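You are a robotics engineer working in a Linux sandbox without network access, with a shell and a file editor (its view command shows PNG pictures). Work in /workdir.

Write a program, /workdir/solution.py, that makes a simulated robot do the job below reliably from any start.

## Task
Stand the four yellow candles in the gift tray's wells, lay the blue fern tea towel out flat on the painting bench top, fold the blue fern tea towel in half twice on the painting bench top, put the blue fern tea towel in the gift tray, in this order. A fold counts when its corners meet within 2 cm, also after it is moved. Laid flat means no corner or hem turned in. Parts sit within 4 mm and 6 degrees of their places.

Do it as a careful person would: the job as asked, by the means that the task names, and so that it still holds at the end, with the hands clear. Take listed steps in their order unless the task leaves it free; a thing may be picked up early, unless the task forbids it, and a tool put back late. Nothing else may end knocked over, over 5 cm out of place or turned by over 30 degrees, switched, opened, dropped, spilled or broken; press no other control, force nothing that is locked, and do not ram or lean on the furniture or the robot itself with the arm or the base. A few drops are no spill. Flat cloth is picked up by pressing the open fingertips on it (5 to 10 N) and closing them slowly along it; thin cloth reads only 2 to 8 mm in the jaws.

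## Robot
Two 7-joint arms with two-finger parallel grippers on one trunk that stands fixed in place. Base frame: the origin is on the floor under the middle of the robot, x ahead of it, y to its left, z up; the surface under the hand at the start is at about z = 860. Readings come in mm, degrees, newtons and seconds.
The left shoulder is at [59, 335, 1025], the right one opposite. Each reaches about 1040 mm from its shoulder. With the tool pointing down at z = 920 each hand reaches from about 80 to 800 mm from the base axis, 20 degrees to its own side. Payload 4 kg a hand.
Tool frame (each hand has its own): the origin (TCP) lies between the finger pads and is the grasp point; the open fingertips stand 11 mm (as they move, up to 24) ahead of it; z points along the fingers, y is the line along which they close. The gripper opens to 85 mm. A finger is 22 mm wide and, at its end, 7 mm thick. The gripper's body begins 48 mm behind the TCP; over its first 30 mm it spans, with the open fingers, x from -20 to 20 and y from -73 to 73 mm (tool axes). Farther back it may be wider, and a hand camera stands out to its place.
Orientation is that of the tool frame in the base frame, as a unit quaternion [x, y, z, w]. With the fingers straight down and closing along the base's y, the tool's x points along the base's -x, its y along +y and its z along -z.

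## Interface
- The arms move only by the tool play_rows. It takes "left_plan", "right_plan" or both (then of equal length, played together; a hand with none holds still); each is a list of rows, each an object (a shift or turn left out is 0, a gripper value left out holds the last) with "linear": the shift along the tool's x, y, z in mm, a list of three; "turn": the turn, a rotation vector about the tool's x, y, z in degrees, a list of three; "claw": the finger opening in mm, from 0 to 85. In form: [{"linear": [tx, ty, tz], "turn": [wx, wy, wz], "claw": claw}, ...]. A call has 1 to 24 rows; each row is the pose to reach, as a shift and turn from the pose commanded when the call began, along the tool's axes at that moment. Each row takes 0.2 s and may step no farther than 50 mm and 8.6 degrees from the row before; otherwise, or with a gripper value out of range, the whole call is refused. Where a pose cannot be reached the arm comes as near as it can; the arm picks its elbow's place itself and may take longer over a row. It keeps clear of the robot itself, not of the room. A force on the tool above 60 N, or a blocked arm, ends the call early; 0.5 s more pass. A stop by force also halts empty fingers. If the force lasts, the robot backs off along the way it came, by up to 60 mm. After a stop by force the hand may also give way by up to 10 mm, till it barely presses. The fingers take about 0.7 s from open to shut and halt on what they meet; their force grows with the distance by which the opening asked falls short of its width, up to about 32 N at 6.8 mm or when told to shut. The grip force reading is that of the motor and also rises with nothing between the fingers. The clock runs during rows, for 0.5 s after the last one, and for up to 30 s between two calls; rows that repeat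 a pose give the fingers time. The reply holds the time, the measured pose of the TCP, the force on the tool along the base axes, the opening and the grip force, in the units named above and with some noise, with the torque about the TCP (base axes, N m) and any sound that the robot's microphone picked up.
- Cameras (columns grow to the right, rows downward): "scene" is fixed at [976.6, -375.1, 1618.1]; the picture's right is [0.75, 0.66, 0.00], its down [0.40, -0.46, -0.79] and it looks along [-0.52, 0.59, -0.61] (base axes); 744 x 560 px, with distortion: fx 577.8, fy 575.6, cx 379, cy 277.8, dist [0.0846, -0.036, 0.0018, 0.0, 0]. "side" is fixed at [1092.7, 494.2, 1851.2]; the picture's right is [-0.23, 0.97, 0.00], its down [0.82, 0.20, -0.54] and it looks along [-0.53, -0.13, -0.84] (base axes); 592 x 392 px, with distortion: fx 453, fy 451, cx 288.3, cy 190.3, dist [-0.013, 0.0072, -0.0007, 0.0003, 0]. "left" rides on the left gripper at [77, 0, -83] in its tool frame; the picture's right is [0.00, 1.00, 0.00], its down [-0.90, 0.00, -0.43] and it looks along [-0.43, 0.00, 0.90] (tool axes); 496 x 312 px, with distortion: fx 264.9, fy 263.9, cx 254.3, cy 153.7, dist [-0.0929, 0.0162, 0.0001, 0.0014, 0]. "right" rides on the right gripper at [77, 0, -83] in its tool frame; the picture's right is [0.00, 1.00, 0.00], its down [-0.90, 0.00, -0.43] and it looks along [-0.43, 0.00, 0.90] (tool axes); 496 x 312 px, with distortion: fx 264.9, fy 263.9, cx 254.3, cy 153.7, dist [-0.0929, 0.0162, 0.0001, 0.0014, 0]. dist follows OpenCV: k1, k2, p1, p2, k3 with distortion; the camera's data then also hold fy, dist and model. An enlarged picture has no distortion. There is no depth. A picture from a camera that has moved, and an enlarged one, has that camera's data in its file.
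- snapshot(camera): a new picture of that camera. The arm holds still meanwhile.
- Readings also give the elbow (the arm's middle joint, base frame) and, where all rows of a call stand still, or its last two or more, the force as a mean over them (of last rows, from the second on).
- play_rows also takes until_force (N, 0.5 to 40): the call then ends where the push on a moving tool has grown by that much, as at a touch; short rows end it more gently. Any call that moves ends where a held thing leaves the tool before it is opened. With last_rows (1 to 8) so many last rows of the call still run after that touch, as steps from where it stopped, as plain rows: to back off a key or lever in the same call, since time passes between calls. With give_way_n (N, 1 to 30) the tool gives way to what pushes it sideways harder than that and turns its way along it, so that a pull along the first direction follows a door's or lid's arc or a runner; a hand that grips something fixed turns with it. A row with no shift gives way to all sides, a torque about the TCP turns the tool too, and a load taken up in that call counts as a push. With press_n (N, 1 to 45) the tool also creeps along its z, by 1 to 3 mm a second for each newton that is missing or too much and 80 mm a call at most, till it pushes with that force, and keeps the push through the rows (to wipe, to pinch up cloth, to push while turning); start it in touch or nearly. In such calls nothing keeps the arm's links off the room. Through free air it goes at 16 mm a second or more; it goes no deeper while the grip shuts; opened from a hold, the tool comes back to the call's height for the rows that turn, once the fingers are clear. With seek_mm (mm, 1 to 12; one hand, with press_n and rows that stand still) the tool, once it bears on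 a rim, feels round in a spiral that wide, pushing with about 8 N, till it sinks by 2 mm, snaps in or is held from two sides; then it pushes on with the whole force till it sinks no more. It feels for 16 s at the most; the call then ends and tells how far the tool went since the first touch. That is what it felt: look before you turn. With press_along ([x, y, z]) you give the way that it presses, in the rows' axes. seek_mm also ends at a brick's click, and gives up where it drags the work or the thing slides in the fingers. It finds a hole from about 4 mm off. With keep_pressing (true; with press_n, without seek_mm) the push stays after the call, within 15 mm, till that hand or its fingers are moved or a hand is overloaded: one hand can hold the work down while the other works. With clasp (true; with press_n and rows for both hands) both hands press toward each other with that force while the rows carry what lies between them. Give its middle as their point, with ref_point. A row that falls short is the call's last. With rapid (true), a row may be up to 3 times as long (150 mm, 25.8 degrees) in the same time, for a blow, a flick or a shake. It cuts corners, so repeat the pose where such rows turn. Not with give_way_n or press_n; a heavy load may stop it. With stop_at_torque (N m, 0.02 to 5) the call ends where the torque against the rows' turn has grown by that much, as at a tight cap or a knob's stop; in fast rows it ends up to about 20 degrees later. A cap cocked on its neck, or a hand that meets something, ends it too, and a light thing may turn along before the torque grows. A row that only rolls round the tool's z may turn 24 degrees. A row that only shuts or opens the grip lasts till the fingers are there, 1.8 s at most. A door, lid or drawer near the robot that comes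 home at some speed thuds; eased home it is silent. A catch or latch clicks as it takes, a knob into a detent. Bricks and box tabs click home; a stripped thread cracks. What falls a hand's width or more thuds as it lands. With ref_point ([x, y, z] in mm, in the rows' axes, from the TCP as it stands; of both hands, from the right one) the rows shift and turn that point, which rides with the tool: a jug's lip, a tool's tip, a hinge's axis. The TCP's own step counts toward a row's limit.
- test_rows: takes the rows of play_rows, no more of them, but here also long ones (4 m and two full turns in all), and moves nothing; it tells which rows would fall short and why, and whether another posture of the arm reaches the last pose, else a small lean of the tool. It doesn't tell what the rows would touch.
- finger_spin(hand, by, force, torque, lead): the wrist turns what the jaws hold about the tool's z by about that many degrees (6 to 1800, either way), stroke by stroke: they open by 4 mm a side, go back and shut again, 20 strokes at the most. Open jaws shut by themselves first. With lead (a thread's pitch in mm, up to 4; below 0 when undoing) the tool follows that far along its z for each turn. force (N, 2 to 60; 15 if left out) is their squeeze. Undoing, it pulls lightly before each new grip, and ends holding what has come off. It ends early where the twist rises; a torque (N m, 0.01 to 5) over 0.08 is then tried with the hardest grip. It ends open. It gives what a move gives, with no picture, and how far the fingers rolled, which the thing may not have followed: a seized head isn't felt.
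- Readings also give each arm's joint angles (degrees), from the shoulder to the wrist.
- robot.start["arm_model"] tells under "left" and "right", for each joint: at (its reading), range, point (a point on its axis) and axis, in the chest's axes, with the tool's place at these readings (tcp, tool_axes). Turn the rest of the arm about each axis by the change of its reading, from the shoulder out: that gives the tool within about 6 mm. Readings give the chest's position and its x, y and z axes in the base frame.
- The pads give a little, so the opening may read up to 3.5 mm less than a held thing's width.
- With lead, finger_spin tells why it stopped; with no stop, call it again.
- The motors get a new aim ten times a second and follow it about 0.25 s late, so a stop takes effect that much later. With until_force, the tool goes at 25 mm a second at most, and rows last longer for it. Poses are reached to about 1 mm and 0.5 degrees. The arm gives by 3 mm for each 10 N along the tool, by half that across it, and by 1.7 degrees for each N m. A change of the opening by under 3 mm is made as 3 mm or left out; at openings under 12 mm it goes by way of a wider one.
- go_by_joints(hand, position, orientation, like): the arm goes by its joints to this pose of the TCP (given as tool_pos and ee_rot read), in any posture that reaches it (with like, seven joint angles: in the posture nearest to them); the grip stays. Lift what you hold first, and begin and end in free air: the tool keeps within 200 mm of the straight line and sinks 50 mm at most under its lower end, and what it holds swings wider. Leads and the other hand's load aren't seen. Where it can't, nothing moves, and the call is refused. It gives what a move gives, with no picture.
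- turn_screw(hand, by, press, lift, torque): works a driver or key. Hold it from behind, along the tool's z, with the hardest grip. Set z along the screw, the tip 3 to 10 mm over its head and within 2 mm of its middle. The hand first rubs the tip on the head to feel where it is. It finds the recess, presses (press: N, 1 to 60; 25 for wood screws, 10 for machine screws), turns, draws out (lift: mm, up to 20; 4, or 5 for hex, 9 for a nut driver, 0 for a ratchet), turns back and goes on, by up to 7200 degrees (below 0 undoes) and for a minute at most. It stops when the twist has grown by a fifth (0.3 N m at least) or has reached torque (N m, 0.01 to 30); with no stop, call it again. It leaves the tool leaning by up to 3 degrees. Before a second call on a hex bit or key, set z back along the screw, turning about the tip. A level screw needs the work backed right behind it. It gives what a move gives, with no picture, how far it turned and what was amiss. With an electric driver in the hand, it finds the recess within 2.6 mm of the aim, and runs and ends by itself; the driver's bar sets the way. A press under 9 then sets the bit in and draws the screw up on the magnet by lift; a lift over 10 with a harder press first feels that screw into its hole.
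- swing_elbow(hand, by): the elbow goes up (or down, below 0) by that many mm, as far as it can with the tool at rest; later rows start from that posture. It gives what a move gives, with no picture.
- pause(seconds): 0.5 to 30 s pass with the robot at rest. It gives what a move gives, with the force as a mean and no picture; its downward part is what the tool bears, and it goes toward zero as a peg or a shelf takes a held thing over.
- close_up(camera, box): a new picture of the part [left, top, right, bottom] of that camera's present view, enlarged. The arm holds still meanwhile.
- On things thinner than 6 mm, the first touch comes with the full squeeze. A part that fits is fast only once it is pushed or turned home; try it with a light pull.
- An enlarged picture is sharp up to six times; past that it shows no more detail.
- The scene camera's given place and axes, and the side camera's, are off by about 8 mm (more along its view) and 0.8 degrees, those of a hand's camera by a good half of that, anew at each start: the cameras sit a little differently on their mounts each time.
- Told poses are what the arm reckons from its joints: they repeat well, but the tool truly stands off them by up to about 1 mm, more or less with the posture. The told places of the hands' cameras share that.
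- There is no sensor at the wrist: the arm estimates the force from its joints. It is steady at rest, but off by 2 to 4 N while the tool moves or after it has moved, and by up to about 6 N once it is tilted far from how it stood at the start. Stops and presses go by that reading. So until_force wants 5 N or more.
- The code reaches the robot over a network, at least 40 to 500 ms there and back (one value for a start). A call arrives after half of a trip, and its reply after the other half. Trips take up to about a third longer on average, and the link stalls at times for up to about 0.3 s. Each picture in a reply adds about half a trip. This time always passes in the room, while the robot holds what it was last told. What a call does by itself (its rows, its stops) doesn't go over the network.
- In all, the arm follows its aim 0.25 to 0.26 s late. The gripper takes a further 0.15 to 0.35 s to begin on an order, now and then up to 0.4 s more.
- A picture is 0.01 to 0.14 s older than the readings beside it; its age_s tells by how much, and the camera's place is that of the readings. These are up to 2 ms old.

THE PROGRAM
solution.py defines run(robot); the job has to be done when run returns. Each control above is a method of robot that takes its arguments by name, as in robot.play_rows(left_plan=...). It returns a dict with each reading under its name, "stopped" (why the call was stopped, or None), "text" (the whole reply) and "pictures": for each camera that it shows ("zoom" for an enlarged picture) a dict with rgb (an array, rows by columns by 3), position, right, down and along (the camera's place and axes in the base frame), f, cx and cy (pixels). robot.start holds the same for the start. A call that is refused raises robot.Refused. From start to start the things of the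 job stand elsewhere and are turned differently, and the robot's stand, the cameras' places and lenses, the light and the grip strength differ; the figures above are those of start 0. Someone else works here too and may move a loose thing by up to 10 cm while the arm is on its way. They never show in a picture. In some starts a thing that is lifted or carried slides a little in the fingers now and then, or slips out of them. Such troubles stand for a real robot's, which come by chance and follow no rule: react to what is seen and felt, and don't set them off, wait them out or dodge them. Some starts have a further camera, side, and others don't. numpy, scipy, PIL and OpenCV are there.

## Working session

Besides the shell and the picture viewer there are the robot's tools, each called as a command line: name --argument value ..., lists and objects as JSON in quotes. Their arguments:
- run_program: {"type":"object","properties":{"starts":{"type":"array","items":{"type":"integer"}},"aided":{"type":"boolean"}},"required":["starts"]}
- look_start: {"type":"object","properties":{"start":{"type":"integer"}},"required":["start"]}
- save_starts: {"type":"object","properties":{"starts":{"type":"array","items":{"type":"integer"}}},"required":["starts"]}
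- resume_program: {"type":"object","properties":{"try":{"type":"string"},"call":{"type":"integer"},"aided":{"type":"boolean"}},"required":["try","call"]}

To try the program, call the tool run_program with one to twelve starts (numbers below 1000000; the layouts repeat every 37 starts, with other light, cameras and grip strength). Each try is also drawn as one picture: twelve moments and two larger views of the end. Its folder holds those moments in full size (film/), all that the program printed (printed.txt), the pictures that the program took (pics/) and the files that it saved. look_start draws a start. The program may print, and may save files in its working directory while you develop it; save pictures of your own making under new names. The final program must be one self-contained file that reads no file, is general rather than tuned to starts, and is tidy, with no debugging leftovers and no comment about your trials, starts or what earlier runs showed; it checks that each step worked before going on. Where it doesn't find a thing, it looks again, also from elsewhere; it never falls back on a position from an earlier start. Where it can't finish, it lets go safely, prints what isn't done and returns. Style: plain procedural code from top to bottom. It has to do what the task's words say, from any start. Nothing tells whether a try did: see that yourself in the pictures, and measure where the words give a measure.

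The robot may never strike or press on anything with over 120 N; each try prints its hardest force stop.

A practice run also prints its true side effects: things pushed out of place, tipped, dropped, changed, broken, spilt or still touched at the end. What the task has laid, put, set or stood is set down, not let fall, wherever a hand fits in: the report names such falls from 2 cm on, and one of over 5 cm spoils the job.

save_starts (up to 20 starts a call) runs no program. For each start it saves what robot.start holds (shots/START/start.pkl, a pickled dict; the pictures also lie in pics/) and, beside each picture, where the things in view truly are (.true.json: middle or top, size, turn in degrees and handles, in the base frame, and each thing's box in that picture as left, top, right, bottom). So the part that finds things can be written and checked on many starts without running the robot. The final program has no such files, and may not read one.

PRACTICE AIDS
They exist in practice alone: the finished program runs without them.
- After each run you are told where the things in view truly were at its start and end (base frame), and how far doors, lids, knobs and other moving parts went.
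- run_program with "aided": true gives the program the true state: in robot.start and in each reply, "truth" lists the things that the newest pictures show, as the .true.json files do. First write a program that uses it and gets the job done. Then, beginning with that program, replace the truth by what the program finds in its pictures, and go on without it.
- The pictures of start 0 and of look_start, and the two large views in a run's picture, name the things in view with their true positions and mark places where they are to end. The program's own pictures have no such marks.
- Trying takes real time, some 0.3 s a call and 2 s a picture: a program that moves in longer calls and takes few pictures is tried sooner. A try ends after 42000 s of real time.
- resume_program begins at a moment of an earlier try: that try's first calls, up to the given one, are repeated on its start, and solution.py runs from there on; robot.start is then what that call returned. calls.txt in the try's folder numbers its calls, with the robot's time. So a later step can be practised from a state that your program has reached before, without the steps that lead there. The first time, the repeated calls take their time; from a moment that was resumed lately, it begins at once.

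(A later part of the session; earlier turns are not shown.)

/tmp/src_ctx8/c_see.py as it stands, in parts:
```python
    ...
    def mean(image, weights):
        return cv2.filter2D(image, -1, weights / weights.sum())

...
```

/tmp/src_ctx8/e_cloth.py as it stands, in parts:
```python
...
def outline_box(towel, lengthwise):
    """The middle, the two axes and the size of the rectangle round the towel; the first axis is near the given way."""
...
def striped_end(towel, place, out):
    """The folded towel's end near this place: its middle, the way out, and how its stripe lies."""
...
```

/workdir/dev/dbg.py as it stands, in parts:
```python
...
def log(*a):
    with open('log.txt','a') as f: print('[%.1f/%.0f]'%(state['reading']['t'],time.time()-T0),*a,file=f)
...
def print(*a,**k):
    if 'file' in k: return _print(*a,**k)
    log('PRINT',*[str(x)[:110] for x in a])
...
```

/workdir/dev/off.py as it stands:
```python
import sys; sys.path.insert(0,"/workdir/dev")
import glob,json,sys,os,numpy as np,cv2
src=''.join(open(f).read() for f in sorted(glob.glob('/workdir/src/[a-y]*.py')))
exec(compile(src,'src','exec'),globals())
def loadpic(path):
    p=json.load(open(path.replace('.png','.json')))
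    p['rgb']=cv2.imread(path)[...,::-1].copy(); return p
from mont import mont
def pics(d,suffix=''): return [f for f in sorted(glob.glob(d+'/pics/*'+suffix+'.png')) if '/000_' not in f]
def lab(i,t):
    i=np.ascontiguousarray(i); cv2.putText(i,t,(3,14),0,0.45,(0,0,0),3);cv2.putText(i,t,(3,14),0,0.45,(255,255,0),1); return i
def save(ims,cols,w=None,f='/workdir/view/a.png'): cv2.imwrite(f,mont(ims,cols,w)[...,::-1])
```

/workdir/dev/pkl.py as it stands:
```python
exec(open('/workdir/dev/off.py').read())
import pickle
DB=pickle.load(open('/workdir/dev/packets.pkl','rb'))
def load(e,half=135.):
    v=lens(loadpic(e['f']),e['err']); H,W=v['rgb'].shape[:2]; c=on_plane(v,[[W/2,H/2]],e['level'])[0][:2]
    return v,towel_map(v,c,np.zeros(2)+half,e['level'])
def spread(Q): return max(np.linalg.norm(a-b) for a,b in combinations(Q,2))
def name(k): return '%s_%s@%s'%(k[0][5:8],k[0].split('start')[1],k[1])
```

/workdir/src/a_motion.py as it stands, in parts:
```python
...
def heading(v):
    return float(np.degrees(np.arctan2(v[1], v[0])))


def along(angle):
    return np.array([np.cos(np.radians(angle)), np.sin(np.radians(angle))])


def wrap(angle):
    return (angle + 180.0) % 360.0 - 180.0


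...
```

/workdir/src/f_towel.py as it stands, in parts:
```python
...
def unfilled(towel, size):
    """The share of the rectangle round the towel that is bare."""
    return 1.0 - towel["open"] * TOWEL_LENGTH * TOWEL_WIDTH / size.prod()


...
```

```bash
cd /workdir; cat > dev/k18.py <<'EOF'
exec(open('/workdir/dev/pkl.py').read())
R=[]
for k,e in DB.items():
    if e['kind'] not in ('packet','tray') or spread(e['Q'])>45: continue
    v,t=load(e); way=along(180.) if e['kind']=='tray' else along(-90.)
    near,(way,_),size=outline_box(t,way); end=striped_end(t,near+size[0]/2*way,way)
    ax=np.array([end['out'],along(heading(end['out'])+90)]); u=(e['Q'][:,:2]-end['place'])@ax.T
    W=(t['points'][t['white']]-end['place'])@ax.T; C=(t['points'][t['cloth']]-end['place'])@ax.T
    fern=W[(W[:,0]<-42)&(np.abs(W[:,1])<56)]
    sl=np.polyfit(fern[:,0],fern[:,1],1)
    hemside=np.percentile(C[C[:,0]>-30,1],99.5); crease=np.percentile(C[C[:,0]>-30,1],.5)
    top=u[np.argmax(e['Q'][:,2])]
    R.append(dict(n=name(k),kind=e['kind'],sp=spread(e['Q']),al=np.ptp(u[:,0]),ac=np.ptp(u[:,1]),s0=size[0],s1=size[1],span=end['span'],hem=end['hem'],bend=end['bend'],bare=unfilled(t,size),
      fy=fern[:,1].mean(),fx=fern[:,0].mean(),slope=sl[0],hs=hemside,cr=crease,u=u,area=t['open'],skew=wrap(heading(end['out'])-heading(way))))
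pickle.dump(R,open('/tmp/R.pkl','wb'))
for r in sorted(R,key=lambda r:r['ac']): print('%-13s sp %2.0f ac %2.0f  v %s  fern-hemside %.0f fern-crease %.0f slope %.2f fx %.0f skew %.0f'%(r['n'],r['sp'],r['ac'],np.sort(r['u'][:,1]-r['hs']).round().astype(int).tolist(),r['hs']-r['fy'],r['fy']-r['cr'],r['slope'],r['fx'],r['skew']))
EOF
python3 dev/k18.py | awk 'NR%3==0 || NR>50'
```

```text
042_53@554    sp  7 ac  2  v [-3, -1, -1, -1]  fern-hemside 64 fern-crease 64 slope -0.17 fx -132 skew 1
037_24@415    sp 11 ac  2  v [0, 0, 1, 2]  fern-hemside 64 fern-crease 63 slope -0.16 fx -132 skew 2
050_116@387   sp 13 ac  3  v [-3, -3, -1, 0]  fern-hemside 64 fern-crease 63 slope -0.17 fx -133 skew 1
037_11@336    sp 12 ac  3  v [-2, -1, 1, 1]  fern-hemside 63 fern-crease 64 slope -0.18 fx -131 skew 1
050_115@777   sp 12 ac  4  v [-5, -4, -4, -1]  fern-hemside 66 fern-crease 64 slope -0.14 fx -130 skew -0
042_56@395    sp 20 ac  6  v [-5, -3, -3, 1]  fern-hemside 61 fern-crease 68 slope -0.18 fx -133 skew 2
043_66@422    sp 11 ac  6  v [-6, -4, -1, 0]  fern-hemside 65 fern-crease 65 slope -0.17 fx -133 skew 1
042_45@606    sp 11 ac  6  v [-6, -2, -1, 1]  fern-hemside 70 fern-crease 55 slope -0.15 fx -129 skew -1
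043_66@489    sp 13 ac  6  v [-7, -7, -3, -1]  fern-hemside 66 fern-crease 65 slope -0.18 fx -134 skew 1
042_43@729    sp 11 ac  7  v [-11, -5, -4, -4]  fern-hemside 62 fern-crease 59 slope -0.17 fx -130 skew -0
050_107@852   sp 15 ac  8  v [-8, -7, -2, 0]  fern-hemside 63 fern-crease 70 slope -0.16 fx -133 skew 3
043_59@442    sp 10 ac  8  v [-7, -5, 0, 1]  fern-hemside 65 fern-crease 65 slope -0.17 fx -128 skew 1
050_106@625   sp 19 ac  9  v [-14, -11, -4, -4]  fern-hemside 66 fern-crease 66 slope -0.13 fx -134 skew 1
042_57@427    sp 16 ac 10  v [-11, -3, -3, -1]  fern-hemside 61 fern-crease 69 slope -0.16 fx -134 skew 3
042_45@503    sp 12 ac 10  v [-7, -2, 2, 3]  fern-hemside 70 fern-crease 56 slope -0.16 fx -131 skew -1
050_118@1072  sp 40 ac 12  v [-15, -13, -9, -3]  fern-hemside 57 fern-crease 59 slope -0.19 fx -132 skew 4
043_74@624    sp 14 ac 13  v [-10, -10, -3, 3]  fern-hemside 69 fern-crease 59 slope -0.18 fx -132 skew -0
043_67@550    sp 29 ac 14  v [-14, -12, -12, 0]  fern-hemside 64 fern-crease 62 slope -0.18 fx -133 skew 3
037_32@461    sp 21 ac 14  v [-13, -7, -1, 1]  fern-hemside 77 fern-crease 56 slope -0.21 fx -95 skew 0
050_115@487   sp 30 ac 14  v [-14, -2, -1, 0]  fern-hemside 61 fern-crease 65 slope -0.15 fx -133 skew 1
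043_65@692    sp 19 ac 14  v [-12, -5, -1, 2]  fern-hemside 71 fern-crease 61 slope -0.25 fx -94 skew 3
043_65@628    sp 19 ac 14  v [-14, -7, -4, 0]  fern-hemside 70 fern-crease 62 slope -0.27 fx -93 skew 2
050_106@307   sp 18 ac 15  v [-15, -3, -3, 0]  fern-hemside 70 fern-crease 60 slope -0.15 fx -132 skew 1
037_32@386    sp 22 ac 16  v [-14, -5, 0, 1]  fern-hemside 77 fern-crease 57 slope -0.24 fx -94 skew 2
037_21@338    sp 20 ac 16  v [-17, -2, -1, -1]  fern-hemside 71 fern-crease 58 slope -0.25 fx -94 skew 1
050_109@595   sp 29 ac 17  v [-15, 1, 1, 2]  fern-hemside 54 fern-crease 66 slope -0.21 fx -127 skew 6
050_100@1297  sp 21 ac 18  v [-18, -17, -3, -1]  fern-hemside 67 fern-crease 61 slope -0.09 fx -94 skew 3
043_75@487    sp 23 ac 18  v [-17, -9, -1, 1]  fern-hemside 75 fern-crease 56 slope -0.15 fx -125 skew -1
037_21@421    sp 22 ac 18  v [-20, -7, -4, -2]  fern-hemside 72 fern-crease 57 slope -0.21 fx -95 skew 1
050_107@501   sp 25 ac 18  v [-16, -14, -13, 2]  fern-hemside 72 fern-crease 67 slope -0.07 fx -131 skew -0
042_55@631    sp 26 ac 18  v [-22, -13, -11, -4]  fern-hemside 73 fern-crease 55 slope -0.25 fx -93 skew 1
043_75@535    sp 29 ac 20  v [-19, -6, -2, 1]  fern-hemside 69 fern-crease 59 slope -0.11 fx -128 skew -1
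050_104@448   sp 22 ac 21  v [-23, -13, -8, -2]  fern-hemside 81 fern-crease 51 slope -0.18 fx -135 skew -1
050_104@381   sp 25 ac 24  v [-26, -15, -9, -2]  fern-hemside 79 fern-crease 56 slope -0.20 fx -134 skew 0
037_27@311    sp 28 ac 27  v [-31, -7, -4, -4]  fern-hemside 71 fern-crease 65 slope -0.13 fx -133 skew 2
043_62@425    sp 28 ac 27  v [-23, -8, -8, 4]  fern-hemside 67 fern-crease 66 slope -0.19 fx -135 skew 4
037_27@214    sp 30 ac 28  v [-28, -13, -1, 0]  fern-hemside 75 fern-crease 63 slope -0.14 fx -135 skew 3
050_112@431   sp 34 ac 29  v [-15, 4, 6, 14]  fern-hemside 54 fern-crease 57 slope -0.16 fx -129 skew 0
050_118@657   sp 39 ac 30  v [-30, -20, -4, 0]  fern-hemside 67 fern-crease 74 slope -0.16 fx -129 skew 3
050_100@795   sp 33 ac 31  v [-31, -18, -7, 1]  fern-hemside 71 fern-crease 54 slope -0.22 fx -90 skew -1
```

```bash
cd /workdir; cat > /tmp/f.py <<'EOF'
import pickle,numpy as np
from scipy.optimize import least_squares
R=pickle.load(open('/tmp/R.pkl','rb'))
g=lambda k:np.array([r[k] for r in R]); sp=g('sp')
P=lambda x:np.maximum(x,0)
F={'s0':P(g('s0')-188),'s0n':P(188-g('s0')),'span+':P(g('span')-129),'span-':P(129-g('span')),'hem':np.abs(g('hem')-22),'bend':P(g('bend')-3.5),'bare':P(g('bare')-.015)*100,'s1':P(g('s1')-130),'fern':np.abs(g('hs')-g('fy')-64),'ferncr':np.abs(g('fy')-g('cr')-64)}
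def fit(keys):
    X=np.array([F[k] for k in keys]).T
    m=lambda w:np.sqrt(w[0]**2+((X*w[1:])**2).sum(1))
    w=least_squares(lambda w:np.log(m(w)/sp),np.r_[10,np.ones(len(keys))],bounds=(0,50),loss='soft_l1',f_scale=.2).x
    e=m(w); print(dict(zip(['c']+keys,w.round(2))),'rms %.3f'%np.std(np.log(e/sp)))
    for th in (14,15,16,17,18,19,20): print('  th',th,'good accepted %d/%d'%(((e<th)&(sp<19.5)).sum(),(sp<19.5).sum()),'bad accepted',[(r['n'],round(r['sp'])) for r,a in zip(R,(e<th)&(sp>=19.5)) if a])
    return e
fit(list(F)); fit(['s0','bend','bare','s1','fern']); e=fit(['s0','bend','s1','fern','hem']);fit(['s0','bend','s1','span+','hem','bare'])
EOF
python3 /tmp/f.py
```

```text
{'c': np.float64(8.53), 's0': np.float64(1.74), 's0n': np.float64(12.9), 'span+': np.float64(1.74), 'span-': np.float64(0.0), 'hem': np.float64(1.56), 'bend': np.float64(3.58), 'bare': np.float64(0.0), 's1': np.float64(1.46), 'fern': np.float64(0.59), 'ferncr': np.float64(0.52)} rms 0.230
  th 14 good accepted 31/48 bad accepted []
  th 15 good accepted 37/48 bad accepted []
  th 16 good accepted 39/48 bad accepted []
  th 17 good accepted 41/48 bad accepted [('037_21@421', 22)]
  th 18 good accepted 42/48 bad accepted [('037_21@421', 22), ('042_56@483', 21)]
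  th 19 good accepted 43/48 bad accepted [('037_21@421', 22), ('042_56@483', 21), ('043_63@657', 21), ('043_75@535', 29), ('050_100@1297', 21)]
  th 20 good accepted 44/48 bad accepted [('037_21@338', 20), ('037_21@421', 22), ('037_32@386', 22), ('042_55@631', 26), ('042_56@395', 20), ('042_56@483', 21), ('043_63@582', 20), ('043_63@657', 21), ('043_75@535', 29), ('050_100@1297', 21), ('050_104@381', 25), ('050_104@448', 22)]
{'c': np.float64(10.63), 's0': np.float64(1.54), 'bend': np.float64(3.65), 'bare': np.float64(0.0), 's1': np.float64(1.61), 'fern': np.float64(0.82)} rms 0.253
  th 14 good accepted 32/48 bad accepted [('042_55@631', 26)]
  th 15 good accepted 38/48 bad accepted [('042_55@631', 26)]
  th 16 good accepted 41/48 bad accepted [('042_55@631', 26)]
  th 17 good accepted 42/48 bad accepted [('042_55@631', 26)]
  th 18 good accepted 44/48 bad accepted [('037_21@421', 22), ('042_55@631', 26), ('042_56@483', 21)]
  th 19 good accepted 44/48 bad accepted [('037_21@421', 22), ('042_55@631', 26), ('042_56@395', 20), ('042_56@483', 21), ('043_63@657', 21), ('050_100@1297', 21), ('050_104@448', 22)]
  th 20 good accepted 45/48 bad accepted [('037_21@338', 20), ('037_21@421', 22), ('037_32@386', 22), ('042_55@631', 26), ('042_56@395', 20), ('042_56@483', 21), ('043_63@657', 21), ('043_75@535', 29), ('050_100@1297', 21), ('050_104@448', 22)]
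{'c': np.float64(9.31), 's0': np.float64(1.58), 'bend': np.float64(3.63), 's1': np.float64(1.64), 'fern': np.float64(0.86), 'hem': np.float64(1.63)} rms 0.246
  th 14 good accepted 31/48 bad accepted [('042_55@631', 26)]
  th 15 good accepted 40/48 bad accepted [('042_55@631', 26)]
  th 16 good accepted 41/48 bad accepted [('042_55@631', 26)]
  th 17 good accepted 42/48 bad accepted [('037_21@421', 22), ('042_55@631', 26)]
  th 18 good accepted 43/48 bad accepted [('037_21@421', 22), ('042_55@631', 26), ('042_56@483', 21), ('043_63@657', 21)]
  th 19 good accepted 44/48 bad accepted [('037_21@421', 22), ('042_55@631', 26), ('042_56@483', 21), ('043_63@657', 21), ('043_75@535', 29), ('050_100@1297', 21)]
  th 20 good accepted 45/48 bad accepted [('037_21@338', 20), ('037_21@421', 22), ('037_32@386', 22), ('042_55@631', 26), ('042_56@395', 20), ('042_56@483', 21), ('043_63@582', 20), ('043_63@657', 21), ('043_75@535', 29), ('050_100@1297', 21), ('050_104@448', 22)]
{'c': np.float64(9.58), 's0': np.float64(1.7), 'bend': np.float64(3.75), 's1': np.float64(1.44), 'span+': np.float64(1.92), 'hem': np.float64(1.35), 'bare': np.float64(0.61)} rms 0.255
  th 14 good accepted 29/48 bad accepted [('042_55@631', 26)]
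  th 15 good accepted 36/48 bad accepted [('042_55@631', 26)]
  th 16 good accepted 39/48 bad accepted [('042_55@631', 26), ('050_104@448', 22)]
  th 17 good accepted 42/48 bad accepted [('037_21@421', 22), ('042_55@631', 26), ('050_104@448', 22)]
  th 18 good accepted 44/48 bad accepted [('037_21@421', 22), ('042_55@631', 26), ('042_56@483', 21), ('043_63@657', 21), ('050_104@381', 25), ('050_104@448', 22)]
  th 19 good accepted 44/48 bad accepted [('037_21@421', 22), ('037_32@386', 22), ('042_55@631', 26), ('042_56@483', 21), ('043_63@657', 21), ('050_100@1297', 21), ('050_104@381', 25), ('050_104@448', 22)]
  th 20 good accepted 45/48 bad accepted [('037_21@338', 20), ('037_21@421', 22), ('037_32@386', 22), ('042_55@631', 26), ('042_56@395', 20), ('042_56@483', 21), ('043_63@582', 20), ('043_63@657', 21), ('043_75@535', 29), ('050_100@1297', 21), ('050_104@381', 25), ('050_104@448', 22)]
```

```bash
cd /workdir; tail -22 runs/050_start114/calls.txt | tr '\n' ';'; cat > /tmp/v.py <<'EOF'
exec(open('/workdir/dev/off.py').read())
fs=pics('runs/050_start114')[-7:]
ims=[]
for f in fs:
    p=loadpic(f); print(f[-18:],np.round(p['position']),np.round(p['along'],2)); ims.append(lab(p['rgb'],f[-14:]))
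save(ims[:4],4,330)
EOF
python3 /tmp/v.py; grep -n "def towel_points" -A14 src/c_see.py
```

```text
398 749.6 s snapshot;399 749.7 s close_up;400 753.7 s play_rows;401 755.0 s play_rows;402 756.3 s play_rows;403 758.7 s play_rows;404 759.8 s play_rows;405 763.3 s play_rows;406 766.9 s play_rows;407 766.9 s snapshot;408 767.7 s play_rows;409 767.8 s snapshot;410 768.6 s play_rows;411 768.6 s snapshot;412 769.6 s play_rows;413 769.6 s snapshot;414 770.6 s play_rows;415 770.6 s snapshot;416 771.4 s play_rows;417 771.5 s snapshot;418 772.4 s play_rows;419 772.5 s snapshot;pics/456_right.png [ 585. -403. 1332.] [-0.15  0.   -0.99]
pics/458_right.png [ 595. -429. 1357.] [-0.15  0.   -0.99]
pics/460_right.png [ 596. -427. 1381.] [-0.15 -0.01 -0.99]
pics/462_right.png [ 595. -428. 1407.] [-0.14  0.   -0.99]
pics/464_right.png [ 567. -422. 1432.] [-0.09 -0.01 -1.  ]
pics/466_right.png [ 535. -418. 1453.] [-0.05 -0.02 -1.  ]
pics/468_right.png [ 500. -410. 1476.] [ 0.01 -0.03 -1.  ]
```

```bash
cd /workdir; wc -l src/*.py; ls dev | head -100
```

```text
  269 src/a_motion.py
  171 src/b_camera.py
  168 src/c_see.py
  220 src/d_candles.py
  186 src/e_cloth.py
  612 src/f_towel.py
 1626 total
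build.sh
c1.py
c2.py
c3.py
c4.py
c5.py
c6.py
c7.py
dbg.py
e1.py
e10.py
e11.py
e12.py
e2.py
e3.py
e4.py
e5.py
e6.py
e7.py
e8.py
e9.py
ed.py
fp.py
fv.py
geo.py
k1.py
k10.py
k11.py
k12.py
k13.py
k14.py
k15.py
k16.py
k17.py
k18.py
k2.py
k3.py
k4.py
k5.py
k6.py
k7.py
k8.py
k9.py
lg.sh
lib0.py
lk.py
mont.py
off.py
packets.pkl
pk.py
pkl.py
pp.py
queue.txt
seq.py
smoke.py
sp.py
sum.py
summ.py
summ.txt
summ2.py
v1.py
x1.py
x2.py
x3.py
x4.py
x5.py
x6.py
x7.py
xlib.py
z.py
zm.py
zz.py
```

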